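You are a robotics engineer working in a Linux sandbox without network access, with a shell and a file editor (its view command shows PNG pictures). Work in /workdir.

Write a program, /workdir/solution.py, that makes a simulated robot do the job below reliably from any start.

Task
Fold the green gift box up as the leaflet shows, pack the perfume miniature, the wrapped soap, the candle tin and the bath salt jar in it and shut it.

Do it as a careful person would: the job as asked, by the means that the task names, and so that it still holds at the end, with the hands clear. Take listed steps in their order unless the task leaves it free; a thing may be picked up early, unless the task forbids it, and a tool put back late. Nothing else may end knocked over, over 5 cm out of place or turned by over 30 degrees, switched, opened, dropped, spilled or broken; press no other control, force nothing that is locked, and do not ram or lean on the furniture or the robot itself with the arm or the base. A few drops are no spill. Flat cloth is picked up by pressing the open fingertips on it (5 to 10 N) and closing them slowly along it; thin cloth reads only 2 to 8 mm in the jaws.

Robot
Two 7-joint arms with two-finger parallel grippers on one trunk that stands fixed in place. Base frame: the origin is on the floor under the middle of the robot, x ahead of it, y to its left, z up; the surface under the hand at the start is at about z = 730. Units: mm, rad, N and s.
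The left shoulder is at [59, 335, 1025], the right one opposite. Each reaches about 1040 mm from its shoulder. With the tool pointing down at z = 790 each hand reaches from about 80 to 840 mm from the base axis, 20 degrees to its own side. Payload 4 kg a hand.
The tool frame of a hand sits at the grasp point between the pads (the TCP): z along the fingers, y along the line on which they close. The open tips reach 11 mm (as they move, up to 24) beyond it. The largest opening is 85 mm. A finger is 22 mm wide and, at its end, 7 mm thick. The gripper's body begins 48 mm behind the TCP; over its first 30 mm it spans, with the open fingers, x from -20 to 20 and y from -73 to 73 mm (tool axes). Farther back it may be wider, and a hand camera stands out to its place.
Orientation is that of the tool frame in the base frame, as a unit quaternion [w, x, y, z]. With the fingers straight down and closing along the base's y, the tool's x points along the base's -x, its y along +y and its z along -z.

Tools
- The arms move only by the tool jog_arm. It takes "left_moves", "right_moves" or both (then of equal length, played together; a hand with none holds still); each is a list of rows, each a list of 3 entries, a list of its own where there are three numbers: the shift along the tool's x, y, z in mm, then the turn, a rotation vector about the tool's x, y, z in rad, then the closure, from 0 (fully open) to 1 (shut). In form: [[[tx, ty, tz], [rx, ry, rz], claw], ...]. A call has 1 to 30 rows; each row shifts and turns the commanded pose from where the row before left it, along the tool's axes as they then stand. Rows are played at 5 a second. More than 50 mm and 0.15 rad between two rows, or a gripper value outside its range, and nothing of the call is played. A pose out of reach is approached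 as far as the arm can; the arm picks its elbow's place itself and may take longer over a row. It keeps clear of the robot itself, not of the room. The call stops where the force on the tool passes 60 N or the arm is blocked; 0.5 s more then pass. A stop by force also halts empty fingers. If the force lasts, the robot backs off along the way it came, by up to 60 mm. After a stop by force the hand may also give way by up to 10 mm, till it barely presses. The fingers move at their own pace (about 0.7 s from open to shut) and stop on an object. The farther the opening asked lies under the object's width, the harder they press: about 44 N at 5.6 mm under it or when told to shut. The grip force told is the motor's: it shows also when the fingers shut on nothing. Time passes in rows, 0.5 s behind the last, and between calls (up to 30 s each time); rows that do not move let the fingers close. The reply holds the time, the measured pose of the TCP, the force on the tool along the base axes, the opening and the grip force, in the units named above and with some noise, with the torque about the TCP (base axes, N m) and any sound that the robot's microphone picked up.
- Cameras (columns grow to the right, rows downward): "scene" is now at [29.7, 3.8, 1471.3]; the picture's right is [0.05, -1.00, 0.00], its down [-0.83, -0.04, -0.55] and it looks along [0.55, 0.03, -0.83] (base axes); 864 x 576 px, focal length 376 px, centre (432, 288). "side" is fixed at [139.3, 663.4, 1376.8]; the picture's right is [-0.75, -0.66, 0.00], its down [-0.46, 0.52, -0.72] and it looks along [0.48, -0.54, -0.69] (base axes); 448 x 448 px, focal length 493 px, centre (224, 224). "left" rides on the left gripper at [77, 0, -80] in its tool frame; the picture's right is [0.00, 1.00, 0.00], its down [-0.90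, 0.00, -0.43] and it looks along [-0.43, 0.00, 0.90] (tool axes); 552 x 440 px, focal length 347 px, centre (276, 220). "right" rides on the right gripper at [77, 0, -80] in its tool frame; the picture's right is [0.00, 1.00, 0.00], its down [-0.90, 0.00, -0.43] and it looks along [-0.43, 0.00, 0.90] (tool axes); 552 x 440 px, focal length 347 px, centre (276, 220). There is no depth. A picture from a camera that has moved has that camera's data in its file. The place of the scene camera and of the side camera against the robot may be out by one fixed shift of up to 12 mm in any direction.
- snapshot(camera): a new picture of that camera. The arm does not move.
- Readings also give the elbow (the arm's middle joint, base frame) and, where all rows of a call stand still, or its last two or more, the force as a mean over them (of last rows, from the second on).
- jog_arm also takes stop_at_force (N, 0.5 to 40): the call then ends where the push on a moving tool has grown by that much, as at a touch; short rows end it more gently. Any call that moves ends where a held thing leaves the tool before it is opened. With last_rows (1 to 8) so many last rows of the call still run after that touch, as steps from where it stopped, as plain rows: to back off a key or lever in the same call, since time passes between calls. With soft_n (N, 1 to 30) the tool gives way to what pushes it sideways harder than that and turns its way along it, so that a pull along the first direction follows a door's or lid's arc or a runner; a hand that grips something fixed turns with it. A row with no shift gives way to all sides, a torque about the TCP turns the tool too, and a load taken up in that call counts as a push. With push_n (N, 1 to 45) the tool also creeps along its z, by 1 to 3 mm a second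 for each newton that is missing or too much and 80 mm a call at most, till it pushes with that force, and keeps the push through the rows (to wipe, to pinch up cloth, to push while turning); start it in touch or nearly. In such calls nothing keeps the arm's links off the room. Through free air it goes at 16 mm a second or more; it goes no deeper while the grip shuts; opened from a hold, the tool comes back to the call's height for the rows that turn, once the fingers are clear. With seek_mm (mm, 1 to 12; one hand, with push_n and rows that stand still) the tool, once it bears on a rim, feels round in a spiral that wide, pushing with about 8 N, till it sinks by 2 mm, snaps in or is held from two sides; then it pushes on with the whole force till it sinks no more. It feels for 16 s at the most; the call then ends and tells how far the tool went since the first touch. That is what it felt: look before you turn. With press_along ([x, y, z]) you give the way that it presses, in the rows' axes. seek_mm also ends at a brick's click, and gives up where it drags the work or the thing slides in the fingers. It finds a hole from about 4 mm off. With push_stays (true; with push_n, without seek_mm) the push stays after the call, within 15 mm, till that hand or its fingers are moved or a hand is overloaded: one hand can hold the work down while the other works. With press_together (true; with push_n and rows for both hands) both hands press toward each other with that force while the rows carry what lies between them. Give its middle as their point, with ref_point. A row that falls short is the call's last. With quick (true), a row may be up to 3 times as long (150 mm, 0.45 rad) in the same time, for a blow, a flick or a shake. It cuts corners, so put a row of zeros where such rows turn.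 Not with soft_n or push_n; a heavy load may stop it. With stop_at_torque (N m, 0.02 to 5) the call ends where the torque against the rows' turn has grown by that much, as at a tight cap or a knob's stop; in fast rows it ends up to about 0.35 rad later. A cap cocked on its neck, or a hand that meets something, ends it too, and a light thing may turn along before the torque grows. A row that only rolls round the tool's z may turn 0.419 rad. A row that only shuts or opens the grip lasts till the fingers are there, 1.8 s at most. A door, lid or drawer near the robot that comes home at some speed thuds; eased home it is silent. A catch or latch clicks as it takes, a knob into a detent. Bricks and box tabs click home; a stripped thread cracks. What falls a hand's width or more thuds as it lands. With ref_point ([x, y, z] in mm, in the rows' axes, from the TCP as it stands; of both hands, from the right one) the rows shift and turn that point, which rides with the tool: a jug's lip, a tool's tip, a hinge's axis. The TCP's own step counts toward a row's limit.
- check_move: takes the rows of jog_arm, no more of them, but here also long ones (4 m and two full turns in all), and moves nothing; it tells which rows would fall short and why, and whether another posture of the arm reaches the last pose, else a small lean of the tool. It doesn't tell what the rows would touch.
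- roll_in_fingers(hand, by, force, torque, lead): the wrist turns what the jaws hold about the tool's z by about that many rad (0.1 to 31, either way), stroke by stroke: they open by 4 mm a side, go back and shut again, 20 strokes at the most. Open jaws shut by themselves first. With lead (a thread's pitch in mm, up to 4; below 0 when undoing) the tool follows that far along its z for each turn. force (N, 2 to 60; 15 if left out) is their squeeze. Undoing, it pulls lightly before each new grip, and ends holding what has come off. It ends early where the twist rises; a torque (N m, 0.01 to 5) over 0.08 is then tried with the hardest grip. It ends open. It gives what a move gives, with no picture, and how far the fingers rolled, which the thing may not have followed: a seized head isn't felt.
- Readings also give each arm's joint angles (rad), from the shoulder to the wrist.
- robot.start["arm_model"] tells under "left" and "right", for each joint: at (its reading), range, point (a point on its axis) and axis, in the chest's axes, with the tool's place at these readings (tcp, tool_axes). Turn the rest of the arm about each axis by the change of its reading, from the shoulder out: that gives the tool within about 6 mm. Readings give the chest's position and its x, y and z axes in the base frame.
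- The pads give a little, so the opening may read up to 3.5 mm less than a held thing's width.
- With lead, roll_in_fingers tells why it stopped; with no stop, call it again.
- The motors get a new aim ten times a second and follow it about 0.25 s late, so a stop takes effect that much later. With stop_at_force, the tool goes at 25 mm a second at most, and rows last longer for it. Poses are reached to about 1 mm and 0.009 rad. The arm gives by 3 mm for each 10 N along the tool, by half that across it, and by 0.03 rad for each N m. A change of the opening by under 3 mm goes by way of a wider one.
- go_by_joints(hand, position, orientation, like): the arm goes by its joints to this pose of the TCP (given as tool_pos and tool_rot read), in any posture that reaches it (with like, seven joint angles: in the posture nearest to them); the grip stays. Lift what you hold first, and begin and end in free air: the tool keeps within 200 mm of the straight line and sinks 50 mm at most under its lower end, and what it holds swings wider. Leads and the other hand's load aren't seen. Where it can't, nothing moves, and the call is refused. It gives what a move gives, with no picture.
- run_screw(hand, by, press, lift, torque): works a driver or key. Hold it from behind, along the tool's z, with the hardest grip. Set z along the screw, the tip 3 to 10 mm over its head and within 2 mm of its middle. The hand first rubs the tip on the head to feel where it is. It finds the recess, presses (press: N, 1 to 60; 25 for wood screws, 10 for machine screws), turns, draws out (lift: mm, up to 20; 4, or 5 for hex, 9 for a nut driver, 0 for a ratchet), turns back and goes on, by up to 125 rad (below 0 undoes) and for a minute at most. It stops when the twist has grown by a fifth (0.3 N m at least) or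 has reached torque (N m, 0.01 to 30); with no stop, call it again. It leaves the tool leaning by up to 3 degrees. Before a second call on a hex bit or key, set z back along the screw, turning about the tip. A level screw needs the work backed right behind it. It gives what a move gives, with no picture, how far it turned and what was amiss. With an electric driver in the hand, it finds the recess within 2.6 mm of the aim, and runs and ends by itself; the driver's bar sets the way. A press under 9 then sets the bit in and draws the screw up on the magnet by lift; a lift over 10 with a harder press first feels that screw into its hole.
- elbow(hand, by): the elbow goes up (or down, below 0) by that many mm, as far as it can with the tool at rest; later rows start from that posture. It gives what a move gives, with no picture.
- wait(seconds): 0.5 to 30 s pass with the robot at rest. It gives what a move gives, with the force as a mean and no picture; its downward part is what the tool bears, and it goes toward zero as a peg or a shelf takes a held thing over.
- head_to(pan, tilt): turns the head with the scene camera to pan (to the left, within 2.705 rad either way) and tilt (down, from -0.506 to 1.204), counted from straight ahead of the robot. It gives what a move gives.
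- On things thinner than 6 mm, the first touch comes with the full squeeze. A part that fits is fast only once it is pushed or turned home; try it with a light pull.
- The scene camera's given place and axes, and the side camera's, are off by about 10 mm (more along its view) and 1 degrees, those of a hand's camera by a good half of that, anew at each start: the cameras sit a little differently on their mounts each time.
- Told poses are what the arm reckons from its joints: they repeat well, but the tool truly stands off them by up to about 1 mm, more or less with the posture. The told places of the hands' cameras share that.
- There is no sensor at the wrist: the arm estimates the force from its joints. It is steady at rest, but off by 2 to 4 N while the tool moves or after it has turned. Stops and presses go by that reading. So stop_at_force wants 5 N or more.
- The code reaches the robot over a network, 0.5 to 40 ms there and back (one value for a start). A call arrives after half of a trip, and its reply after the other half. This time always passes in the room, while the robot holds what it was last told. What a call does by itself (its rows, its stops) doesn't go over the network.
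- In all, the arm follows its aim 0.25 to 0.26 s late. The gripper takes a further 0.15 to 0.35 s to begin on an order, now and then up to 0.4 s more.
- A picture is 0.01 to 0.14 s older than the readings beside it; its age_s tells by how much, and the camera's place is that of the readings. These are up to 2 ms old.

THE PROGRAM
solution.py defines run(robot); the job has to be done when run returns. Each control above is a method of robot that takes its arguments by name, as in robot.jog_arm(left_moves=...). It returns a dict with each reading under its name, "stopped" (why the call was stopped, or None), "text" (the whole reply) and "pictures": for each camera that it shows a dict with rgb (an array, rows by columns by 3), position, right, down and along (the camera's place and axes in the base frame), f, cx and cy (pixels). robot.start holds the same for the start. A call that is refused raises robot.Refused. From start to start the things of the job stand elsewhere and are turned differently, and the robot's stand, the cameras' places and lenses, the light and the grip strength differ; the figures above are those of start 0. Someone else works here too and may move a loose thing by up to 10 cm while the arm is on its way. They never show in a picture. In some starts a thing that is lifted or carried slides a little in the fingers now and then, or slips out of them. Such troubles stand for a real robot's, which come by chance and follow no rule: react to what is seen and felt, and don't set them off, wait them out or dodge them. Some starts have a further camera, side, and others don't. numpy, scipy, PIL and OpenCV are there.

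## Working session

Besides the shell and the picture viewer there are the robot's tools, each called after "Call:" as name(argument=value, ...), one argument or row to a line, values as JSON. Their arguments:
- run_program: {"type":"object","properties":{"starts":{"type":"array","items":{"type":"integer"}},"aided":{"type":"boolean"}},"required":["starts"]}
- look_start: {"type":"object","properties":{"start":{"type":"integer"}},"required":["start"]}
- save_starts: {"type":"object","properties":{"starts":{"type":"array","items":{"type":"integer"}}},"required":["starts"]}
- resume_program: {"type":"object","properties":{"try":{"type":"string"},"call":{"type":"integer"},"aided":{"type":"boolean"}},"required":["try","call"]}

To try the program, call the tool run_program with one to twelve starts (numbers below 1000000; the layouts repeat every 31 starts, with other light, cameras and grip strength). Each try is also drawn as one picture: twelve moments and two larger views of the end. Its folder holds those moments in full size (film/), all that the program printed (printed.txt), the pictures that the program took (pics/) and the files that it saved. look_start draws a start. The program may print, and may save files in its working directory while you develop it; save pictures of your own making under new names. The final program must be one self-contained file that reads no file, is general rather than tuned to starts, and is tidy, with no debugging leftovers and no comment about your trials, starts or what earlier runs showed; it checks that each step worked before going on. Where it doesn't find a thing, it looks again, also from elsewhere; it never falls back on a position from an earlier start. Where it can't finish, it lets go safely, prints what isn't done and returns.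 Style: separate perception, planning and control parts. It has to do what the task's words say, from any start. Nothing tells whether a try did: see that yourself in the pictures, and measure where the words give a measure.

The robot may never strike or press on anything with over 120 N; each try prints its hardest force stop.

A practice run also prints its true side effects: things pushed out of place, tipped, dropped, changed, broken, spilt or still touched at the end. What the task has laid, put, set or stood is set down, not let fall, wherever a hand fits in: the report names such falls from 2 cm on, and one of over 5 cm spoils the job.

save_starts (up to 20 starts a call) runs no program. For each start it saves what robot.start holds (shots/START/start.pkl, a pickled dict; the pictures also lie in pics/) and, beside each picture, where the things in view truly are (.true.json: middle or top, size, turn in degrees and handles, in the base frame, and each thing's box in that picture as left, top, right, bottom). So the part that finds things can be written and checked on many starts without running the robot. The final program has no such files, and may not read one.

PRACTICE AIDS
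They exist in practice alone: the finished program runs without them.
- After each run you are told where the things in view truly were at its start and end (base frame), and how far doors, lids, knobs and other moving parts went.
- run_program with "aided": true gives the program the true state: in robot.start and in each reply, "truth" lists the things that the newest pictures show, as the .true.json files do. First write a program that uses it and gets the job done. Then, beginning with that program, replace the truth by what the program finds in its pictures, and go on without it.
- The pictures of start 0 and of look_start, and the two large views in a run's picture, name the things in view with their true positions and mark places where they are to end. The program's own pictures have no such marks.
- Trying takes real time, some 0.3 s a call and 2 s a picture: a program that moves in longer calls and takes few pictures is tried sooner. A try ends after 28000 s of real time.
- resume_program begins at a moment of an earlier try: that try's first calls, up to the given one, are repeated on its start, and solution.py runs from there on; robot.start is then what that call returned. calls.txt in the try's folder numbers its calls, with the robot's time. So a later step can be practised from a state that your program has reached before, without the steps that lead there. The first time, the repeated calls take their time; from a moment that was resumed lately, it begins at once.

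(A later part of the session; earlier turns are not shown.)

Call:
run_program(
  starts=[16,21,10,1,3,7,11,12,13,14],
  aided=true,
)

```text
start 16: the program ran to its end; ended at 709 s after 491 calls; force stops 0; side effects: none; picture: runs/074_start16/film.png
truly, at the start (base frame, mm): green gift box middle [611.0, 226.0, 731.0], turned -41.0 degrees; perfume miniature middle [492.0, -106.0, 749.0], turned -39.0 degrees; green gift box inside top [612.0, 227.0, 733.0], turned -41.0 degrees; wrapped soap middle [558.0, -159.0, 749.0], turned -35.0 degrees; candle tin middle [429.0, -184.0, 750.0], turned -39.0 degrees; bath salt jar middle [495.0, -237.0, 751.0], turned -39.0 degrees; goods board middle [495.0, -170.0, 734.0], turned -39.0 degrees; green gift box left front ear middle [460.0, 229.0, 731.0], turned to 0.0 degrees (shut 90.0, open 0.0); green gift box left side middle [523.0, 302.0, 731.0], turned to 0.0 degrees (shut 90.0, open 0.0); green gift box front wall middle [548.0, 154.0, 731.0], turned to -0.0 degrees (shut 90.0, open 0.0); green gift box wall top middle [533.0, 137.0, 731.0], turned to -0.0 degrees (shut 90.0, open 0.0); green gift box inner wall middle [519.0, 120.0, 731.0], turned to 0.0 degrees (shut 90.0, open 0.0); green gift box left back ear middle [586.0, 373.0, 731.0], turned to 0.0 degrees (shut 90.0, open 0.0); green gift box back wall middle [674.0, 298.0, 731.0], turned to -0.0 degrees (shut 90.0, open 0.0); green gift box right front ear middle [634.0, 77.0, 731.0], turned to 0.0 degrees (shut 90.0, open 0.0); green gift box right side middle [698.0, 150.0, 731.0], turned to 0.0 degrees (shut 90.0, open 0.0)
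truly, at the end (base frame, mm): green gift box middle [643.0, 24.0, 731.0], turned 0.0 degrees; perfume miniature middle [609.0, 53.0, 744.0], turned -90.0 degrees; green gift box inside top [643.0, 26.0, 733.0], turned 0.0 degrees; wrapped soap middle [683.0, 52.0, 744.0], turned -90.0 degrees; candle tin middle [597.0, -4.0, 745.0], turned 51.0 degrees; bath salt jar middle [687.0, -5.0, 746.0], turned 51.0 degrees; goods board middle [495.0, -170.0, 734.0], turned -39.0 degrees
truly, parts that move: green gift box left front ear turns from 90 (shut) to 0 (open) degrees: 0 at the start, -77.4 to 157.7 on the way, 89.5 at the end; green gift box left side turns from 90 (shut) to 0 (open) degrees: 0 at the start, 0 to 160.2 on the way, 90 at the end; green gift box front wall turns from 90 (shut) to 0 (open) degrees: -0 at the start, -0 to 90.8 on the way, 89.3 at the end; green gift box wall top turns from 90 (shut) to 0 (open) degrees: -0 at the start, -0 to 98.9 on the way, 89.3 at the end; green gift box inner wall turns from 90 (shut) to 0 (open) degrees: 0 at the start, 0 to 109 on the way, 91.2 at the end; green gift box left back ear turns from 90 (shut) to 0 (open) degrees: 0 at the start, -77.4 to 164.3 on the way, 90.5 at the end; green gift box back wall turns from 90 (shut) to 0 (open) degrees: -0 at the start, -0.4 to 90.9 on the way, 87 at the end; green gift box right front ear turns from 90 (shut) to 0 (open) degrees: 0 at the start, -78.1 to 157.6 on the way, 89.5 at the end

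start 21: the program ran to its end; ended at 502 s after 382 calls; force stops 1, the hardest at 60 N; side effects: none; picture: runs/074_start21/film.png
truly, at the start (base frame, mm): green gift box middle [603.0, -65.0, 731.0], turned -56.0 degrees; perfume miniature middle [396.0, -268.0, 749.0], turned -34.0 degrees; green gift box inside top [604.0, -64.0, 733.0], turned -56.0 degrees; wrapped soap middle [466.0, -315.0, 749.0], turned -30.0 degrees; candle tin middle [340.0, -351.0, 750.0], turned -34.0 degrees; bath salt jar middle [410.0, -398.0, 751.0], turned -34.0 degrees; green gift box left front ear middle [458.0, -24.0, 731.0], turned to 0.0 degrees (shut 90.0, open 0.0); green gift box left side middle [538.0, 31.0, 731.0], turned to 0.0 degrees (shut 90.0, open 0.0); green gift box inner wall middle [487.0, -143.0, 731.0], turned to 0.0 degrees (shut 90.0, open 0.0); green gift box wall top middle [505.0, -131.0, 731.0], turned to -0.0 degrees (shut 90.0, open 0.0); green gift box front wall middle [523.0, -119.0, 731.0], turned to -0.0 degrees (shut 90.0, open 0.0); goods board middle [404.0, -331.0, 734.0], turned -34.0 degrees; green gift box left back ear middle [617.0, 84.0, 731.0], turned to 0.0 degrees (shut 90.0, open 0.0); green gift box right front ear middle [587.0, -215.0, 731.0], turned to 0.0 degrees (shut 90.0, open 0.0); green gift box back wall middle [682.0, -11.0, 731.0], turned to -0.0 degrees (shut 90.0, open 0.0); green gift box right side middle [667.0, -161.0, 731.0], turned to 0.0 degrees (shut 90.0, open 0.0)
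truly, at the end (base frame, mm): green gift box middle [581.0, 58.0, 731.0], turned 172.0 degrees; perfume miniature middle [608.0, 26.0, 744.0], turned 82.0 degrees; green gift box inside top [581.0, 56.0, 733.0], turned 172.0 degrees; wrapped soap middle [535.0, 38.0, 744.0], turned -98.0 degrees; candle tin middle [340.0, -351.0, 750.0], turned -34.0 degrees; bath salt jar middle [410.0, -398.0, 751.0], turned -34.0 degrees; goods board middle [404.0, -331.0, 734.0], turned -34.0 degrees; green gift box right lid wing middle [466.0, -117.0, 746.0], turned to 95.0 degrees (shut 90.0, open 0.0); green gift box lid flap middle [545.0, -206.0, 743.0], turned to 52.4 degrees (shut 90.0, open 0.0); green gift box lid middle [556.0, -127.0, 732.0], turned to -0.0 degrees (shut 90.0, open 0.0); green gift box right back ear middle [498.0, -2.0, 750.0], turned to 96.2 degrees (shut 90.0, open 0.0); green gift box left lid wing middle [645.0, -141.0, 746.0], turned to 97.9 degrees (shut 90.0, open 0.0); green gift box back wall middle [568.0, -37.0, 731.0], turned to 0.0 degrees (shut 90.0, open 0.0); green gift box right side middle [486.0, 71.0, 751.0], turned to 90.7 degrees (shut 90.0, open 0.0); green gift box left back ear middle [646.0, -23.0, 750.0], turned to 94.8 degrees (shut 90.0, open 0.0)
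truly, parts that move: green gift box left front ear turns from 90 (shut) to 0 (open) degrees: 0 at the start, -76.1 to 154.8 on the way, 89.5 at the end; green gift box left side turns from 90 (shut) to 0 (open) degrees: 0 at the start, 0 to 159.8 on the way, 90.6 at the end; green gift box inner wall turns from 90 (shut) to 0 (open) degrees: 0 at the start, 0 to 108.2 on the way, 89.7 at the end; green gift box wall top turns from 90 (shut) to 0 (open) degrees: -0 at the start, -0 to 98.3 on the way, 89.2 at the end; green gift box front wall turns from 90 (shut) to 0 (open) degrees: -0 at the start, -0 to 90.8 on the way, 89.2 at the end; green gift box left back ear turns from 90 (shut) to 0 (open) degrees: 0 at the start, -76.1 to 164.4 on the way, 94.8 at the end; green gift box right front ear turns from 90 (shut) to 0 (open) degrees: 0 at the start, -78.8 to 154.8 on the way, 89.5 at the end; green gift box back wall turns from 90 (shut) to 0 (open) degrees: -0 at the start, -0.2 to 0.5 on the way, 0 at the end
Giving up, since stopped in row 2 (left hand): the arm was blocked (hand on the other arm); the commanded pose is now the measured one. Not done: goods, lid

start 10: the program ran to its end; ended at 651 s after 444 calls; force stops 0; side effects: none; picture: runs/074_start10/film.png
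truly, at the start (base frame, mm): green gift box middle [514.0, 169.0, 731.0], turned -16.0 degrees; perfume miniature middle [479.0, -116.0, 749.0], turned 4.0 degrees; green gift box inside top [514.0, 170.0, 733.0], turned -16.0 degrees; wrapped soap middle [563.0, -110.0, 749.0], turned 8.0 degrees; candle tin middle [486.0, -216.0, 750.0], turned 4.0 degrees; bath salt jar middle [570.0, -210.0, 751.0], turned 4.0 degrees; green gift box back wall middle [541.0, 261.0, 731.0], turned to -0.0 degrees (shut 90.0, open 0.0); green gift box left side middle [403.0, 201.0, 731.0], turned to 0.0 degrees (shut 90.0, open 0.0); green gift box front wall middle [487.0, 77.0, 731.0], turned to -0.0 degrees (shut 90.0, open 0.0); green gift box right side middle [625.0, 136.0, 731.0], turned to 0.0 degrees (shut 90.0, open 0.0); green gift box left back ear middle [430.0, 292.0, 731.0], turned to 0.0 degrees (shut 90.0, open 0.0); green gift box wall top middle [481.0, 55.0, 731.0], turned to -0.0 degrees (shut 90.0, open 0.0); green gift box right back ear middle [651.0, 228.0, 731.0], turned to 0.0 degrees (shut 90.0, open 0.0); green gift box left front ear middle [376.0, 108.0, 731.0], turned to 0.0 degrees (shut 90.0, open 0.0); green gift box inner wall middle [475.0, 34.0, 731.0], turned to 0.0 degrees (shut 90.0, open 0.0); green gift box right front ear middle [598.0, 44.0, 731.0], turned to 0.0 degrees (shut 90.0, open 0.0)
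truly, at the end (base frame, mm): green gift box middle [508.0, 185.0, 731.0], turned 5.0 degrees; perfume miniature middle [454.0, 208.0, 744.0], turned 96.0 degrees; green gift box inside top [508.0, 186.0, 733.0], turned 5.0 degrees; wrapped soap middle [548.0, 214.0, 744.0], turned 95.0 degrees; candle tin middle [464.0, 153.0, 745.0], turned 64.0 degrees; bath salt jar middle [559.0, 161.0, 746.0], turned 102.0 degrees; green gift box left back ear middle [427.0, 251.0, 750.0], turned to 89.2 degrees (shut 90.0, open 0.0); green gift box back wall middle [501.0, 262.0, 751.0], turned to 86.9 degrees (shut 90.0, open 0.0); green gift box left lid wing middle [417.0, 181.0, 752.0], turned to 96.8 degrees (shut 90.0, open 0.0); green gift box left side middle [412.0, 176.0, 751.0], turned to 89.8 degrees (shut 90.0, open 0.0); green gift box lid middle [507.0, 192.0, 766.0], turned to 95.7 degrees (shut 90.0, open 0.0); green gift box right back ear middle [575.0, 265.0, 750.0], turned to 89.3 degrees (shut 90.0, open 0.0); green gift box left front ear middle [442.0, 105.0, 750.0], turned to 89.5 degrees (shut 90.0, open 0.0); goods board middle [524.0, -161.0, 734.0], turned 4.0 degrees; green gift box wall top middle [515.0, 111.0, 770.0], turned to 86.8 degrees (shut 90.0, open 0.0); green gift box right lid wing middle [597.0, 198.0, 752.0], turned to 96.1 degrees (shut 90.0, open 0.0)
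truly, parts that move: green gift box back wall turns from 90 (shut) to 0 (open) degrees: -0 at the start, -0.2 to 90.9 on the way, 86.9 at the end; green gift box left side turns from 90 (shut) to 0 (open) degrees: 0 at the start, 0 to 160.5 on the way, 89.8 at the end; green gift box front wall turns from 90 (shut) to 0 (open) degrees: -0 at the start, -0 to 90.8 on the way, 89.2 at the end; green gift box right side turns from 90 (shut) to 0 (open) degrees: 0 at the start, 0 to 160.6 on the way, 91.7 at the end; green gift box left back ear turns from 90 (shut) to 0 (open) degrees: 0 at the start, -78.3 to 158.3 on the way, 89.2 at the end; green gift box wall top turns from 90 (shut) to 0 (open) degrees: -0 at the start, -0 to 99 on the way, 86.8 at the end; green gift box right back ear turns from 90 (shut) to 0 (open) degrees: 0 at the start, -78.8 to 159.9 on the way, 89.3 at the end; green gift box left front ear turns from 90 (shut) to 0 (open) degrees: 0 at the start, -78.3 to 157.4 on the way, 89.5 at the end

start 1: the program ran to its end; ended at 572 s after 423 calls; force stops 0; side effects: none; picture: runs/074_start1/film.png
truly, at the start (base frame, mm): green gift box middle [487.0, 192.0, 731.0], turned 47.0 degrees; perfume miniature middle [560.0, -215.0, 749.0], turned 176.0 degrees; green gift box inside top [486.0, 193.0, 733.0], turned 47.0 degrees; wrapped soap middle [477.0, -208.0, 749.0], turned 180.0 degrees; candle tin middle [568.0, -115.0, 750.0], turned 176.0 degrees; bath salt jar middle [484.0, -109.0, 751.0], turned 176.0 degrees; goods board middle [522.0, -164.0, 734.0], turned 176.0 degrees; green gift box back wall middle [418.0, 257.0, 731.0], turned to -0.0 degrees (shut 90.0, open 0.0); green gift box right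 side middle [567.0, 276.0, 731.0], turned to 0.0 degrees (shut 90.0, open 0.0); green gift box right back ear middle [497.0, 341.0, 731.0], turned to 0.0 degrees (shut 90.0, open 0.0); green gift box front wall middle [557.0, 126.0, 731.0], turned to -0.0 degrees (shut 90.0, open 0.0); green gift box lid middle [352.0, 319.0, 731.0], turned to 0.0 degrees (shut 90.0, open 0.0); green gift box right front ear middle [637.0, 210.0, 731.0], turned to 0.0 degrees (shut 90.0, open 0.0); green gift box left side middle [408.0, 108.0, 731.0], turned to 0.0 degrees (shut 90.0, open 0.0); green gift box right lid wing middle [423.0, 398.0, 731.0], turned to 0.0 degrees (shut 90.0, open 0.0); green gift box left back ear middle [339.0, 173.0, 731.0], turned to 0.0 degrees (shut 90.0, open 0.0)
truly, at the end (base frame, mm): green gift box middle [450.0, 59.0, 732.0], turned -20.0 degrees; perfume miniature middle [560.0, -215.0, 749.0], turned 176.0 degrees; green gift box inside top [451.0, 60.0, 733.0], turned -20.0 degrees; wrapped soap middle [477.0, -208.0, 749.0], turned 180.0 degrees; candle tin middle [568.0, -115.0, 750.0], turned 176.0 degrees; bath salt jar middle [484.0, -109.0, 751.0], turned 176.0 degrees; green gift box left lid wing middle [429.0, 267.0, 746.0], turned to 95.0 degrees (shut 90.0, open 0.0); green gift box lid flap middle [543.0, 315.0, 732.0], turned to 1.3 degrees (shut 90.0, open 0.0); green gift box left back ear middle [404.0, 151.0, 750.0], turned to 94.2 degrees (shut 90.0, open 0.0); green gift box lid middle [513.0, 234.0, 732.0], turned to 0.1 degrees (shut 90.0, open 0.0); green gift box back wall middle [482.0, 149.0, 732.0], turned to -0.1 degrees (shut 90.0, open 0.0); green gift box left side middle [360.0, 91.0, 751.0], turned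 to 91.7 degrees (shut 90.0, open 0.0); goods board middle [522.0, -164.0, 734.0], turned 176.0 degrees; green gift box right lid wing middle [599.0, 205.0, 746.0], turned to 94.9 degrees (shut 90.0, open 0.0); green gift box right back ear middle [544.0, 101.0, 750.0], turned to 94.1 degrees (shut 90.0, open 0.0)
truly, parts that move: green gift box back wall turns from 90 (shut) to 0 (open) degrees: -0 at the start, -0.3 to 0.3 on the way, -0.1 at the end; green gift box right side turns from 90 (shut) to 0 (open) degrees: 0 at the start, 0 to 160.4 on the way, 90.7 at the end; green gift box right back ear turns from 90 (shut) to 0 (open) degrees: 0 at the start, -78 to 162.9 on the way, 94.1 at the end; green gift box front wall turns from 90 (shut) to 0 (open) degrees: -0 at the start, -0 to 90.8 on the way, 89.2 at the end; green gift box lid turns from 90 (shut) to 0 (open) degrees: 0 at the start, -0.2 to 7.6 on the way, 0.1 at the end; green gift box right front ear turns from 90 (shut) to 0 (open) degrees: 0 at the start, -78 to 157.9 on the way, 89.5 at the end; green gift box left side turns from 90 (shut) to 0 (open) degrees: 0 at the start, 0 to 160.3 on the way, 91.7 at the end; green gift box right lid wing turns from 90 (shut) to 0 (open) degrees: 0 at the start, 0 to 168.2 on the way, 94.9 at the end
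Giving up, since the flap stands at 1 degrees. Not done: flap, goods, lid

start 3: the program ran to its end; ended at 671 s after 461 calls; force stops 0; side effects: none; picture: runs/074_start3/film.png
truly, at the start (base frame, mm): green gift box middle [609.0, 97.0, 731.0], turned -39.0 degrees; perfume miniature middle [601.0, -135.0, 749.0], turned -103.0 degrees; green gift box inside top [610.0, 98.0, 733.0], turned -39.0 degrees; wrapped soap middle [582.0, -217.0, 749.0], turned -99.0 degrees; candle tin middle [504.0, -112.0, 750.0], turned -103.0 degrees; bath salt jar middle [485.0, -194.0, 751.0], turned -103.0 degrees; green gift box left side middle [519.0, 169.0, 731.0], turned to 0.0 degrees (shut 90.0, open 0.0); green gift box left front ear middle [459.0, 93.0, 731.0], turned to 0.0 degrees (shut 90.0, open 0.0); goods board middle [545.0, -165.0, 734.0], turned -103.0 degrees; green gift box front wall middle [549.0, 22.0, 731.0], turned to -0.0 degrees (shut 90.0, open 0.0); green gift box wall top middle [535.0, 4.0, 731.0], turned to -0.0 degrees (shut 90.0, open 0.0); green gift box inner wall middle [522.0, -13.0, 731.0], turned to 0.0 degrees (shut 90.0, open 0.0); green gift box left back ear middle [578.0, 243.0, 731.0], turned to 0.0 degrees (shut 90.0, open 0.0); green gift box back wall middle [669.0, 172.0, 731.0], turned to -0.0 degrees (shut 90.0, open 0.0); green gift box right side middle [700.0, 24.0, 731.0], turned to 0.0 degrees (shut 90.0, open 0.0); green gift box right front ear middle [639.0, -51.0, 731.0], turned to 0.0 degrees (shut 90.0, open 0.0)
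truly, at the end (base frame, mm): green gift box middle [421.0, 54.0, 731.0], turned -57.0 degrees; perfume miniature middle [424.0, 96.0, 744.0], turned -147.0 degrees; green gift box inside top [422.0, 55.0, 733.0], turned -57.0 degrees; wrapped soap middle [467.0, 34.0, 744.0], turned -147.0 degrees; candle tin middle [373.0, 76.0, 745.0], turned -70.0 degrees; bath salt jar middle [422.0, -1.0, 746.0], turned -71.0 degrees; green gift box left back ear middle [442.0, 157.0, 750.0], turned to 89.4 degrees (shut 90.0, open 0.0); green gift box left side middle [368.0, 135.0, 751.0], turned to 91.0 degrees (shut 90.0, open 0.0); green gift box left lid wing middle [375.0, 134.0, 752.0], turned to 93.5 degrees (shut 90.0, open 0.0); goods board middle [545.0, -165.0, 734.0], turned -103.0 degrees; green gift box left front ear middle [319.0, 76.0, 750.0], turned to 89.5 degrees (shut 90.0, open 0.0); green gift box back wall middle [486.0, 97.0, 751.0], turned to 86.9 degrees (shut 90.0, open 0.0); green gift box lid middle [426.0, 58.0, 766.0], turned to 95.7 degrees (shut 90.0, open 0.0); green gift box right front ear middle [398.0, -46.0, 750.0], turned to 89.5 degrees (shut 90.0, open 0.0); green gift box wall top middle [359.0, 14.0, 770.0], turned to 86.4 degrees (shut 90.0, open 0.0)
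truly, parts that move: green gift box left side turns from 90 (shut) to 0 (open) degrees: 0 at the start, 0 to 160.2 on the way, 91 at the end; green gift box left front ear turns from 90 (shut) to 0 (open) degrees: 0 at the start, -77.5 to 158.4 on the way, 89.5 at the end; green gift box front wall turns from 90 (shut) to 0 (open) degrees: -0 at the start, -0 to 90.8 on the way, 89.2 at the end; green gift box wall top turns from 90 (shut) to 0 (open) degrees: -0 at the start, -0 to 98.7 on the way, 86.4 at the end; green gift box inner wall turns from 90 (shut) to 0 (open) degrees: 0 at the start, 0 to 109.2 on the way, 92.5 at the end; green gift box left back ear turns from 90 (shut) to 0 (open) degrees: 0 at the start, -77.5 to 165.1 on the way, 89.4 at the end; green gift box back wall turns from 90 (shut) to 0 (open) degrees: -0 at the start, -0.3 to 90.9 on the way, 86.9 at the end; green gift box right side turns from 90 (shut) to 0 (open) degrees: 0 at the start, 0 to 160.4 on the way, 91.1 at the end

start 7: the program ran to its end; ended at 613 s after 435 calls; force stops 0; side effects: none; picture: runs/074_start7/film.png
truly, at the start (base frame, mm): green gift box middle [610.0, 54.0, 731.0], turned -125.0 degrees; perfume miniature middle [400.0, -227.0, 749.0], turned 0.0 degrees; green gift box inside top [611.0, 53.0, 733.0], turned -125.0 degrees; wrapped soap middle [484.0, -227.0, 749.0], turned 4.0 degrees; candle tin middle [399.0, -327.0, 750.0], turned 0.0 degrees; bath salt jar middle [483.0, -327.0, 751.0], turned 0.0 degrees; green gift box right front ear middle [465.0, 14.0, 731.0], turned to 0.0 degrees (shut 90.0, open 0.0); green gift box wall top middle [513.0, 121.0, 731.0], turned to -0.0 degrees (shut 90.0, open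 0.0); green gift box front wall middle [531.0, 109.0, 731.0], turned to -0.0 degrees (shut 90.0, open 0.0); green gift box inner wall middle [494.0, 134.0, 731.0], turned to -0.0 degrees (shut 90.0, open 0.0); green gift box right side middle [544.0, -41.0, 731.0], turned to 0.0 degrees (shut 90.0, open 0.0); green gift box right back ear middle [622.0, -95.0, 731.0], turned to 0.0 degrees (shut 90.0, open 0.0); green gift box left front ear middle [596.0, 204.0, 731.0], turned to 0.0 degrees (shut 90.0, open 0.0); goods board middle [442.0, -275.0, 734.0], turned 0.0 degrees; green gift box back wall middle [689.0, 0.0, 731.0], turned to -0.0 degrees (shut 90.0, open 0.0); green gift box left side middle [675.0, 150.0, 731.0], turned to 0.0 degrees (shut 90.0, open 0.0)
truly, at the end (base frame, mm): green gift box middle [632.0, -20.0, 731.0], turned -11.0 degrees; perfume miniature middle [604.0, 13.0, 744.0], turned -102.0 degrees; green gift box inside top [632.0, -18.0, 733.0], turned -11.0 degrees; wrapped soap middle [679.0, -2.0, 744.0], turned -102.0 degrees; candle tin middle [583.0, -39.0, 745.0], turned 57.0 degrees; bath salt jar middle [672.0, -56.0, 746.0], turned 3.0 degrees; goods board middle [442.0, -275.0, 734.0], turned 0.0 degrees
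truly, parts that move: green gift box right front ear turns from 90 (shut) to 0 (open) degrees: 0 at the start, -74 to 152.3 on the way, 89.5 at the end; green gift box wall top turns from 90 (shut) to 0 (open) degrees: -0 at the start, -0 to 98.4 on the way, 87.9 at the end; green gift box front wall turns from 90 (shut) to 0 (open) degrees: -0 at the start, -0 to 90.8 on the way, 89.2 at the end; green gift box inner wall turns from 90 (shut) to 0 (open) degrees: -0 at the start, -0 to 107.3 on the way, 91 at the end; green gift box right side turns from 90 (shut) to 0 (open) degrees: 0 at the start, 0 to 159.2 on the way, 90.5 at the end; green gift box right back ear turns from 90 (shut) to 0 (open) degrees: 0 at the start, -74 to 160 on the way, 89.6 at the end; green gift box left front ear turns from 90 (shut) to 0 (open) degrees: 0 at the start, -77.8 to 154.3 on the way, 89.5 at the end; green gift box back wall turns from 90 (shut) to 0 (open) degrees: -0 at the start, -0.2 to 90.9 on the way, 87 at the end

start 11: the program ran to its end; ended at 748 s after 515 calls; force stops 0; side effects: none; picture: runs/074_start11/film.png
truly, at the start (base frame, mm): green gift box middle [513.0, 201.0, 731.0], turned -7.0 degrees; perfume miniature middle [534.0, -121.0, 749.0], turned -123.0 degrees; green gift box inside top [513.0, 203.0, 733.0], turned -7.0 degrees; wrapped soap middle [487.0, -191.0, 749.0], turned -119.0 degrees; candle tin middle [450.0, -66.0, 750.0], turned -123.0 degrees; bath salt jar middle [404.0, -136.0, 751.0], turned -123.0 degrees; green gift box back wall middle [525.0, 296.0, 731.0], turned to -0.0 degrees (shut 90.0, open 0.0); green gift box right back ear middle [639.0, 281.0, 731.0], turned to 0.0 degrees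 (shut 90.0, open 0.0); green gift box lid middle [536.0, 386.0, 731.0], turned to 0.0 degrees (shut 90.0, open 0.0); green gift box right side middle [628.0, 187.0, 731.0], turned to 0.0 degrees (shut 90.0, open 0.0); green gift box right lid wing middle [642.0, 375.0, 731.0], turned to 0.0 degrees (shut 90.0, open 0.0); green gift box left back ear middle [411.0, 309.0, 731.0], turned to 0.0 degrees (shut 90.0, open 0.0); goods board middle [470.0, -129.0, 734.0], turned -123.0 degrees; green gift box left side middle [398.0, 215.0, 731.0], turned to 0.0 degrees (shut 90.0, open 0.0); green gift box left lid wing middle [431.0, 401.0, 731.0], turned to 0.0 degrees (shut 90.0, open 0.0); green gift box front wall middle [501.0, 106.0, 731.0], turned to -0.0 degrees (shut 90.0, open 0.0)
truly, at the end (base frame, mm): green gift box middle [617.0, 55.0, 731.0], turned 4.0 degrees; perfume miniature middle [566.0, 79.0, 744.0], turned 94.0 degrees; green gift box inside top [617.0, 57.0, 733.0], turned 4.0 degrees; wrapped soap middle [658.0, 84.0, 744.0], turned 94.0 degrees; candle tin middle [574.0, 25.0, 745.0], turned -30.0 degrees; bath salt jar middle [669.0, 31.0, 746.0], turned -30.0 degrees; goods board middle [470.0, -129.0, 734.0], turned -123.0 degrees; green gift box left back ear middle [538.0, 124.0, 750.0], turned to 89.3 degrees (shut 90.0, open 0.0)
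truly, parts that move: green gift box back wall turns from 90 (shut) to 0 (open) degrees: -0 at the start, -0.4 to 90.9 on the way, 86.9 at the end; green gift box right back ear turns from 90 (shut) to 0 (open) degrees: 0 at the start, -78.7 to 164.6 on the way, 89.3 at the end; green gift box lid turns from 90 (shut) to 0 (open) degrees: 0 at the start, -0.1 to 95.7 on the way, 95.7 at the end; green gift box right side turns from 90 (shut) to 0 (open) degrees: 0 at the start, 0 to 160.6 on the way, 91 at the end; green gift box right lid wing turns from 90 (shut) to 0 (open) degrees: 0 at the start, 0 to 171.1 on the way, 96.7 at the end; green gift box left back ear turns from 90 (shut) to 0 (open) degrees: 0 at the start, -77.1 to 164.9 on the way, 89.3 at the end; green gift box left side turns from 90 (shut) to 0 (open) degrees: 0 at the start, 0 to 160.1 on the way, 90.2 at the end; green gift box left lid wing turns from 90 (shut) to 0 (open) degrees: 0 at the start, 0 to 169.5 on the way, 95.5 at the end

start 12: the program ran to its end; ended at 606 s after 416 calls; force stops 0; side effects: none; picture: runs/074_start12/film.png
truly, at the start (base frame, mm): green gift box middle [619.0, 81.0, 731.0], turned -37.0 degrees; perfume miniature middle [343.0, -163.0, 749.0], turned -14.0 degrees; green gift box inside top [620.0, 83.0, 733.0], turned -37.0 degrees; wrapped soap middle [424.0, -184.0, 749.0], turned -10.0 degrees; candle tin middle [318.0, -260.0, 750.0], turned -14.0 degrees; bath salt jar middle [399.0, -281.0, 751.0], turned -14.0 degrees; green gift box left side middle [526.0, 151.0, 731.0], turned to 0.0 degrees (shut 90.0, open 0.0); goods board middle [372.0, -220.0, 734.0], turned -14.0 degrees; green gift box left front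 ear middle [469.0, 73.0, 731.0], turned to 0.0 degrees (shut 90.0, open 0.0); green gift box left back ear middle [584.0, 226.0, 731.0], turned to 0.0 degrees (shut 90.0, open 0.0); green gift box front wall middle [561.0, 5.0, 731.0], turned to -0.0 degrees (shut 90.0, open 0.0); green gift box back wall middle [676.0, 158.0, 731.0], turned to -0.0 degrees (shut 90.0, open 0.0); green gift box wall top middle [548.0, -13.0, 731.0], turned to -0.0 degrees (shut 90.0, open 0.0); green gift box inner wall middle [535.0, -31.0, 731.0], turned to 0.0 degrees (shut 90.0, open 0.0); green gift box left lid wing middle [647.0, 296.0, 731.0], turned to 0.0 degrees (shut 90.0, open 0.0); green gift box lid middle [731.0, 230.0, 731.0], turned to 0.0 degrees (shut 90.0, open 0.0)
truly, at the end (base frame, mm): green gift box middle [556.0, 36.0, 731.0], turned -6.0 degrees; perfume miniature middle [507.0, 66.0, 744.0], turned 84.0 degrees; green gift box inside top [556.0, 38.0, 733.0], turned -6.0 degrees; wrapped soap middle [598.0, 59.0, 744.0], turned 84.0 degrees; candle tin middle [509.0, 11.0, 745.0], turned 70.0 degrees; bath salt jar middle [598.0, 3.0, 746.0], turned 70.0 degrees; goods board middle [372.0, -220.0, 734.0], turned -14.0 degrees; green gift box left back ear middle [489.0, 116.0, 750.0], turned to 89.7 degrees (shut 90.0, open 0.0); green gift box back wall middle [563.0, 113.0, 751.0], turned to 86.9 degrees (shut 90.0, open 0.0); green gift box left lid wing middle [466.0, 50.0, 752.0], turned to 96.5 degrees (shut 90.0, open 0.0); green gift box left side middle [460.0, 46.0, 751.0], turned to 91.5 degrees (shut 90.0, open 0.0)
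truly, parts that move: green gift box left side turns from 90 (shut) to 0 (open) degrees: 0 at the start, 0 to 159.5 on the way, 91.5 at the end; green gift box left front ear turns from 90 (shut) to 0 (open) degrees: 0 at the start, -75.2 to 158.8 on the way, 89.5 at the end; green gift box left back ear turns from 90 (shut) to 0 (open) degrees: 0 at the start, -75.2 to 163.3 on the way, 89.7 at the end; green gift box front wall turns from 90 (shut) to 0 (open) degrees: -0 at the start, -0 to 90.8 on the way, 89.2 at the end; green gift box back wall turns from 90 (shut) to 0 (open) degrees: -0 at the start, -0.2 to 90.9 on the way, 86.9 at the end; green gift box wall top turns from 90 (shut) to 0 (open) degrees: -0 at the start, -0 to 99 on the way, 87.2 at the end; green gift box inner wall turns from 90 (shut) to 0 (open) degrees: 0 at the start, 0 to 109.1 on the way, 91.7 at the end; green gift box left lid wing turns from 90 (shut) to 0 (open) degrees: 0 at the start, 0 to 171.7 on the way, 96.5 at the end

start 13: the program ran to its end; ended at 681 s after 468 calls; force stops 0; side effects: none; picture: runs/074_start13/film.png
truly, at the start (base frame, mm): green gift box middle [645.0, 67.0, 731.0], turned -10.0 degrees; perfume miniature middle [380.0, -194.0, 749.0], turned 121.0 degrees; green gift box inside top [646.0, 69.0, 733.0], turned -10.0 degrees; wrapped soap middle [337.0, -122.0, 749.0], turned 125.0 degrees; candle tin middle [466.0, -142.0, 750.0], turned 121.0 degrees; bath salt jar middle [422.0, -71.0, 751.0], turned 121.0 degrees; green gift box left back ear middle [548.0, 180.0, 731.0], turned to 0.0 degrees (shut 90.0, open 0.0); green gift box left side middle [531.0, 87.0, 731.0], turned to 0.0 degrees (shut 90.0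, open 0.0); green gift box left lid wing middle [573.0, 271.0, 731.0], turned to 0.0 degrees (shut 90.0, open 0.0); green gift box back wall middle [662.0, 161.0, 731.0], turned to -0.0 degrees (shut 90.0, open 0.0); green gift box left front ear middle [515.0, -8.0, 731.0], turned to 0.0 degrees (shut 90.0, open 0.0); green gift box lid middle [677.0, 251.0, 731.0], turned to 0.0 degrees (shut 90.0, open 0.0); green gift box front wall middle [629.0, -27.0, 731.0], turned to -0.0 degrees (shut 90.0, open 0.0); green gift box lid flap middle [692.0, 335.0, 731.0], turned to 0.0 degrees (shut 90.0, open 0.0); green gift box wall top middle [625.0, -49.0, 731.0], turned to -0.0 degrees (shut 90.0, open 0.0); green gift box right back ear middle [775.0, 141.0, 731.0], turned to 0.0 degrees (shut 90.0, open 0.0)
truly, at the end (base frame, mm): green gift box middle [605.0, -3.0, 731.0], turned 21.0 degrees; perfume miniature middle [565.0, 9.0, 744.0], turned -69.0 degrees; green gift box inside top [604.0, -2.0, 733.0], turned 21.0 degrees; wrapped soap middle [634.0, 38.0, 744.0], turned -70.0 degrees; candle tin middle [573.0, -44.0, 745.0], turned 52.0 degrees; bath salt jar middle [658.0, -14.0, 746.0], turned -128.0 degrees; goods board middle [399.0, -133.0, 734.0], turned 121.0 degrees; green gift box left front ear middle [563.0, -97.0, 750.0], turned to 89.5 degrees (shut 90.0, open 0.0)
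truly, parts that move: green gift box left back ear turns from 90 (shut) to 0 (open) degrees: 0 at the start, -78 to 167.1 on the way, 91.5 at the end; green gift box left side turns from 90 (shut) to 0 (open) degrees: 0 at the start, 0 to 160.4 on the way, 91.4 at the end; green gift box left lid wing turns from 90 (shut) to 0 (open) degrees: 0 at the start, 0 to 170.9 on the way, 96.5 at the end; green gift box back wall turns from 90 (shut) to 0 (open) degrees: -0 at the start, -0.3 to 91 on the way, 87.1 at the end; green gift box left front ear turns from 90 (shut) to 0 (open) degrees: 0 at the start, -78 to 154.4 on the way, 89.5 at the end; green gift box lid turns from 90 (shut) to 0 (open) degrees: 0 at the start, -0.3 to 95.6 on the way, 95.6 at the end; green gift box front wall turns from 90 (shut) to 0 (open) degrees: -0 at the start, -0 to 90.8 on the way, 89.2 at the end; green gift box lid flap turns from 90 (shut) to 0 (open) degrees: 0 at the start, 0 to 101.8 on the way, 83.8 at the end

start 14: the program ran to its end; ended at 572 s after 408 calls; force stops 0; side effects: none; picture: runs/074_start14/film.png
truly, at the start (base frame, mm): green gift box middle [582.0, -10.0, 731.0], turned -111.0 degrees; perfume miniature middle [391.0, -282.0, 749.0], turned 156.0 degrees; green gift box inside top [583.0, -10.0, 733.0], turned -111.0 degrees; wrapped soap middle [315.0, -248.0, 749.0], turned 160.0 degrees; candle tin middle [432.0, -191.0, 750.0], turned 156.0 degrees; bath salt jar middle [356.0, -157.0, 751.0], turned 156.0 degrees; green gift box inner wall middle [451.0, 40.0, 731.0], turned to 0.0 degrees (shut 90.0, open 0.0); green gift box wall top middle [471.0, 32.0, 731.0], turned to -0.0 degrees (shut 90.0, open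 0.0); green gift box front wall middle [492.0, 24.0, 731.0], turned to -0.0 degrees (shut 90.0, open 0.0); green gift box right front ear middle [451.0, -84.0, 731.0], turned to 0.0 degrees (shut 90.0, open 0.0); goods board middle [373.0, -221.0, 734.0], turned 156.0 degrees; green gift box left front ear middle [532.0, 132.0, 731.0], turned to 0.0 degrees (shut 90.0, open 0.0); green gift box right side middle [541.0, -118.0, 731.0], turned to 0.0 degrees (shut 90.0, open 0.0); green gift box right back ear middle [630.0, -151.0, 731.0], turned to 0.0 degrees (shut 90.0, open 0.0); green gift box right lid wing middle [721.0, -176.0, 731.0], turned to 0.0 degrees (shut 90.0, open 0.0); green gift box left side middle [623.0, 98.0, 731.0], turned to 0.0 degrees (shut 90.0, open 0.0)
truly, at the end (base frame, mm): green gift box middle [577.0, -16.0, 731.0], turned 11.0 degrees; perfume miniature middle [539.0, 4.0, 744.0], turned -79.0 degrees; green gift box inside top [577.0, -14.0, 733.0], turned 11.0 degrees; wrapped soap middle [613.0, 20.0, 744.0], turned -79.0 degrees; candle tin middle [538.0, -51.0, 745.0], turned 76.0 degrees; bath salt jar middle [628.0, -33.0, 746.0], turned 76.0 degrees; goods board middle [373.0, -221.0, 734.0], turned 156.0 degrees; green gift box left front ear middle [520.0, -102.0, 750.0], turned to 89.5 degrees (shut 90.0, open 0.0)
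truly, parts that move: green gift box inner wall turns from 90 (shut) to 0 (open) degrees: 0 at the start, 0 to 108.1 on the way, 91 at the end; green gift box wall top turns from 90 (shut) to 0 (open) degrees: -0 at the start, -0 to 98.5 on the way, 87.9 at the end; green gift box front wall turns from 90 (shut) to 0 (open) degrees: -0 at the start, -0 to 90.8 on the way, 89.2 at the end; green gift box right front ear turns from 90 (shut) to 0 (open) degrees: 0 at the start, -76.6 to 151.4 on the way, 89.5 at the end; green gift box left front ear turns from 90 (shut) to 0 (open) degrees: 0 at the start, -78.3 to 156.5 on the way, 89.5 at the end; green gift box right side turns from 90 (shut) to 0 (open) degrees: 0 at the start, 0 to 159.9 on the way, 90.6 at the end; green gift box right back ear turns from 90 (shut) to 0 (open) degrees: 0 at the start, -76.5 to 162.8 on the way, 89.3 at the end; green gift box right lid wing turns from 90 (shut) to 0 (open) degrees: 0 at the start, 0 to 172 on the way, 97.5 at the end
```

```bash
cd /workdir && cat > dev/dig.sh <<'E'
#!/bin/bash
for r in runs/$1_*; do echo == $r; grep -E '!!|END|PRINT|inspect|find_box|SLIDE|Trace|Error|seen|LOST' $r/log.txt | cut -c1-${2:-170}; done
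E
chmod +x dev/dig.sh; dev/dig.sh 074
```

```text
== runs/074_start1
#250 t341 SLIDE left [488, 192, 47] -> [448, 72, -22]
 #286 inspect flap
  !! #292 t409 the flap stands at 1 degrees
 #297 inspect flap
 #329 inspect flap
  !! #335 t461 the flap stands at 1 degrees
 #340 inspect flap
 #372 inspect flap
  !! #378 t514 the flap stands at 1 degrees
 #383 inspect flap
 #414 inspect flap
  !! #420 t567 the flap stands at 1 degrees
PRINT Giving up, since the flap stands at 1 degrees. Not done: flap, goods, lid
END #423 t572 real 928 cpu 47 Ls92 Rs91 Lfe90 Rfe90 Lbe94 Rbe94 FW89 WT88 IW91 Lw95 Rw95 todo ['flap', 'goods', 'lid']
== runs/074_start10
#212 t295 SLIDE right [514, 166, -14] -> [334, 146, -94]
  !! #340 t493 the candle tin is not in the fingers
   seen wrapped soap [ 147.1 -237.2] -55 tilt 0
#389 t552 SLIDE right [328, 147, -94] -> [508, 187, 5]
END #444 t651 real 1016 cpu 57 Ls90 Rs92 Lfe90 Rfe90 Lbe89 Rbe89 FW89 WT87 IW92 BW87 Lid96 Lw97 Rw96 Fl84 todo []
== runs/074_start11
#211 t296 SLIDE right [511, 200, -6] -> [331, 120, -86]
 #300 inspect flap
  !! #306 t452 the flap stands at 1 degrees
 #311 inspect flap
 #343 inspect flap
  !! #349 t504 the flap stands at -0 degrees
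 #354 inspect flap
#460 t645 SLIDE right [317, 117, -86] -> [617, 57, 3]
END #515 t748 real 1251 cpu 69 Ls90 Rs91 Lfe90 Rfe90 Lbe89 Rbe89 FW89 WT87 IW92 BW87 Lid96 Lw96 Rw97 Fl84 todo []
== runs/074_start12
#167 t244 SLIDE left [615, 82, -37] -> [555, 42, -7]
END #416 t606 real 940 cpu 40 Ls92 Rs92 Lfe90 Rfe90 Lbe90 Rbe90 FW89 WT87 IW92 BW87 Lid96 Lw96 Rw98 Fl84 todo []
== runs/074_start13
#51 t87 SLIDE left [646, 66, -9] -> [606, 46, 50]
#154 t222 SLIDE left [605, 44, 50] -> [605, 4, 20]
 #302 inspect flap
  !! #308 t436 the flap stands at 0 degrees
 #313 inspect flap
 #460 inspect lid
END #468 t681 real 1095 cpu 51 Ls91 Rs92 Lfe90 Rfe90 Lbe92 Rbe91 FW89 WT89 IW90 BW87 Lid96 Lw96 Rw98 Fl84 todo []
== runs/074_start14
#163 t217 SLIDE left [580, -10, -110] -> [580, -10, 9]
END #408 t572 real 910 cpu 37 Ls91 Rs91 Lfe90 Rfe90 Lbe89 Rbe89 FW89 WT88 IW91 BW87 Lid96 Lw94 Rw98 Fl84 todo []
== runs/074_start16
#52 t88 SLIDE left [609, 227, -41] -> [489, 87, -91]
#283 t400 SLIDE right [485, 86, -91] -> [425, 66, -51]
 #319 inspect flap
  !! #325 t464 the flap stands at 1 degrees
 #330 inspect flap
#436 t608 SLIDE right [424, 64, -50] -> [644, 24, 0]
END #491 t710 real 1063 cpu 46 Ls90 Rs92 Lfe90 Rfe90 Lbe90 Rbe91 FW89 WT89 IW91 BW87 Lid96 Lw97 Rw96 Fl82 todo []
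== runs/074_start21
#165 t236 SLIDE right [600, -64, -56] -> [580, 55, -186]
  !! #327 t460 the left hand did not arrive
  !! #335 t466 stopped in row 2 (left hand): the arm was blocked (hand on the other arm); the commanded pose is now the measured one
  !! #342 t471 stopped in row 2 (left hand): the arm was blocked (hand on the other arm); the commanded pose is now the measured one
  !! #343 t472 stopped in row 2 (left hand): the arm was blocked (hand on the other arm); the commanded pose is now the measured one
  !! #349 t476 the left hand did not arrive
  !! #357 t482 stopped in row 2 (left hand): the arm was blocked (hand on the other arm); the commanded pose is now the measured one
  !! #364 t488 stopped in row 2 (left hand): the arm was blocked (hand on the other arm); the commanded pose is now the measured one
  !! #365 t489 stopped in row 2 (left hand): the arm was blocked (hand on the other arm); the commanded pose is now the measured one
  !! #371 t493 the left hand did not arrive
  !! #379 t499 stopped in row 2 (left hand): the arm was blocked (hand on the other arm); the commanded pose is now the measured one
PRINT Giving up, since stopped in row 2 (left hand): the arm was blocked (hand on the other arm); the commanded pose is now the measured one. Not done: goods, lid
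  !! #382 t502 stopped in row 3 (right hand): the force on the tool passed its limit at 60 N (the readings are from after the stop); the commanded pose is now the measure
END #382 t502 real 804 cpu 39 Ls91 Rs91 Lfe90 Rfe90 Lbe95 Rbe96 FW89 WT89 IW90 Lw98 Rw95 Fl52 todo ['goods', 'lid']
== runs/074_start3
#168 t246 SLIDE left [607, 98, -37] -> [427, 58, -57]
 #249 inspect flap
  !! #255 t369 the flap stands at 1 degrees
 #260 inspect flap
END #461 t671 real 1114 cpu 44 Ls91 Rs91 Lfe90 Rfe90 Lbe89 Rbe89 FW89 WT86 IW92 BW87 Lid96 Lw94 Rw98 Fl84 todo []
== runs/074_start7
#166 t231 SLIDE left [605, 52, -124] -> [645, -87, 15]
  !! #331 t455 the candle tin is not in the fingers
   seen wrapped soap [-224.1 -209.1] -6 tilt 0
#380 t513 SLIDE right [651, -98, 18] -> [631, -18, -11]
END #435 t613 real 981 cpu 38 Ls90 Rs90 Lfe90 Rfe90 Lbe90 Rbe90 FW89 WT88 IW91 BW87 Lid96 Lw93 Rw98 Fl84 todo []
```

```bash
cd /workdir && ls && ls dev src && wc -l src/* && cat dev/dig.sh && cat dev/x4.py && cat dev/build.py
```

```text
dev
pics
runs
shots
solution.py
src
start0
v
dev:
build.py
dig.sh
e1.py
e10.py
e11.py
e12.py
e13.py
e14.py
e15.py
e16.py
e17.py
e18.py
e19.py
e2.py
e20.py
e21.py
e22.py
e23.py
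e24.py
e25.py
e26.py
e27.py
e3.py
e4.py
e5.py
e6.py
e7.py
e8.py
e9.py
fitc.py
kin.py
lay.json
lay.py
lib0.py
lk.py
log.sh
logs.sh
mont.py
mosaic.py
ops.py
pt.py
rect.py
rooms.json
show.sh
t1.py
t10.py
t11.py
t12.py
t2.py
t3.py
t4.py
t5.py
t6.py
t7.py
t8.py
t9.py
tops.py
wrap.py
x1.py
x2.py
x3.py
x4.py
x5.py

src:
p0_head.py
p1_model.py
p2_percept.py
p3_plan.py
p4_control.py
p5_job.py
   83 src/p0_head.py
  175 src/p1_model.py
  364 src/p2_percept.py
  423 src/p3_plan.py
  408 src/p4_control.py
  391 src/p5_job.py
 1844 total
#!/bin/bash
for r in runs/$1_*; do echo == $r; grep -E '!!|END|PRINT|inspect|find_box|SLIDE|Trace|Error|seen|LOST' $r/log.txt | cut -c1-${2:-170}; done
TRIES=1
import inspect
_pl=Arms.play
def play(s,paths,pace=45.0):
    names=[f.function for f in inspect.stack()[1:6]]
    name=next(n for n in names if n not in('follow','move','move_free','play_free','g','grip','trace','carry'))
    n=max(map(len,paths.values()))
    parts=[paths]
    if name in globals().get('SPLIT',()) and n>3: parts=[{h:p[i:i+3] for h,p in paths.items()} for i in range(0,n,3)]
    for part in parts:
        try: _pl(s,part,pace)
        finally:
            if name not in('travel','rise'): state('#%d '%s.robot.n+name[:12])
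Arms.play=play
_adv=Job.advance
def adv(s):
    _adv(s)
    s.count=getattr(s,'count',0)+1
    if s.count>=globals().get('STEPS',1): raise SystemExit
Job.advance=adv
"""build.py [final] [opt=a,b] [trace=a,b] [stop=a] [resume=DIR:CALL] [extra=file]"""
import sys,glob,pickle,zlib,base64
A=dict((a.split('=',1)+[''])[:2] for a in sys.argv[1:])
s='\n\n'.join(open(f).read().rstrip('\n')+'\n' for f in sorted(glob.glob('/workdir/src/p*.py')))
if 'final' not in A:
    L=lambda k:[x.replace('_',' ') if k=='stop' else x for x in A.get(k,'').split(',') if x]
    R=[]
    for x in L('resume'):
        d,at=x.split(':'); ck=pickle.load(open(f'/workdir/runs/{d}/ck.pkl','rb')); at=max(k for k in ck if k<=int(at)); print(d,'resume at',at,pickle.loads(ck[at])['todo'][:2]); R.append((at,base64.b64encode(zlib.compress(ck[at])).decode()))
    s+=f'\nOPT={L("opt")}; TRACE={L("trace")}; STOP={L("stop")}; RESUME={R!r}\n'+open('/workdir/dev/wrap.py').read()
    if 'extra' in A: s+=open(A['extra']).read()
compile(s,'solution.py','exec'); open('/workdir/solution.py','w').write(s)
```

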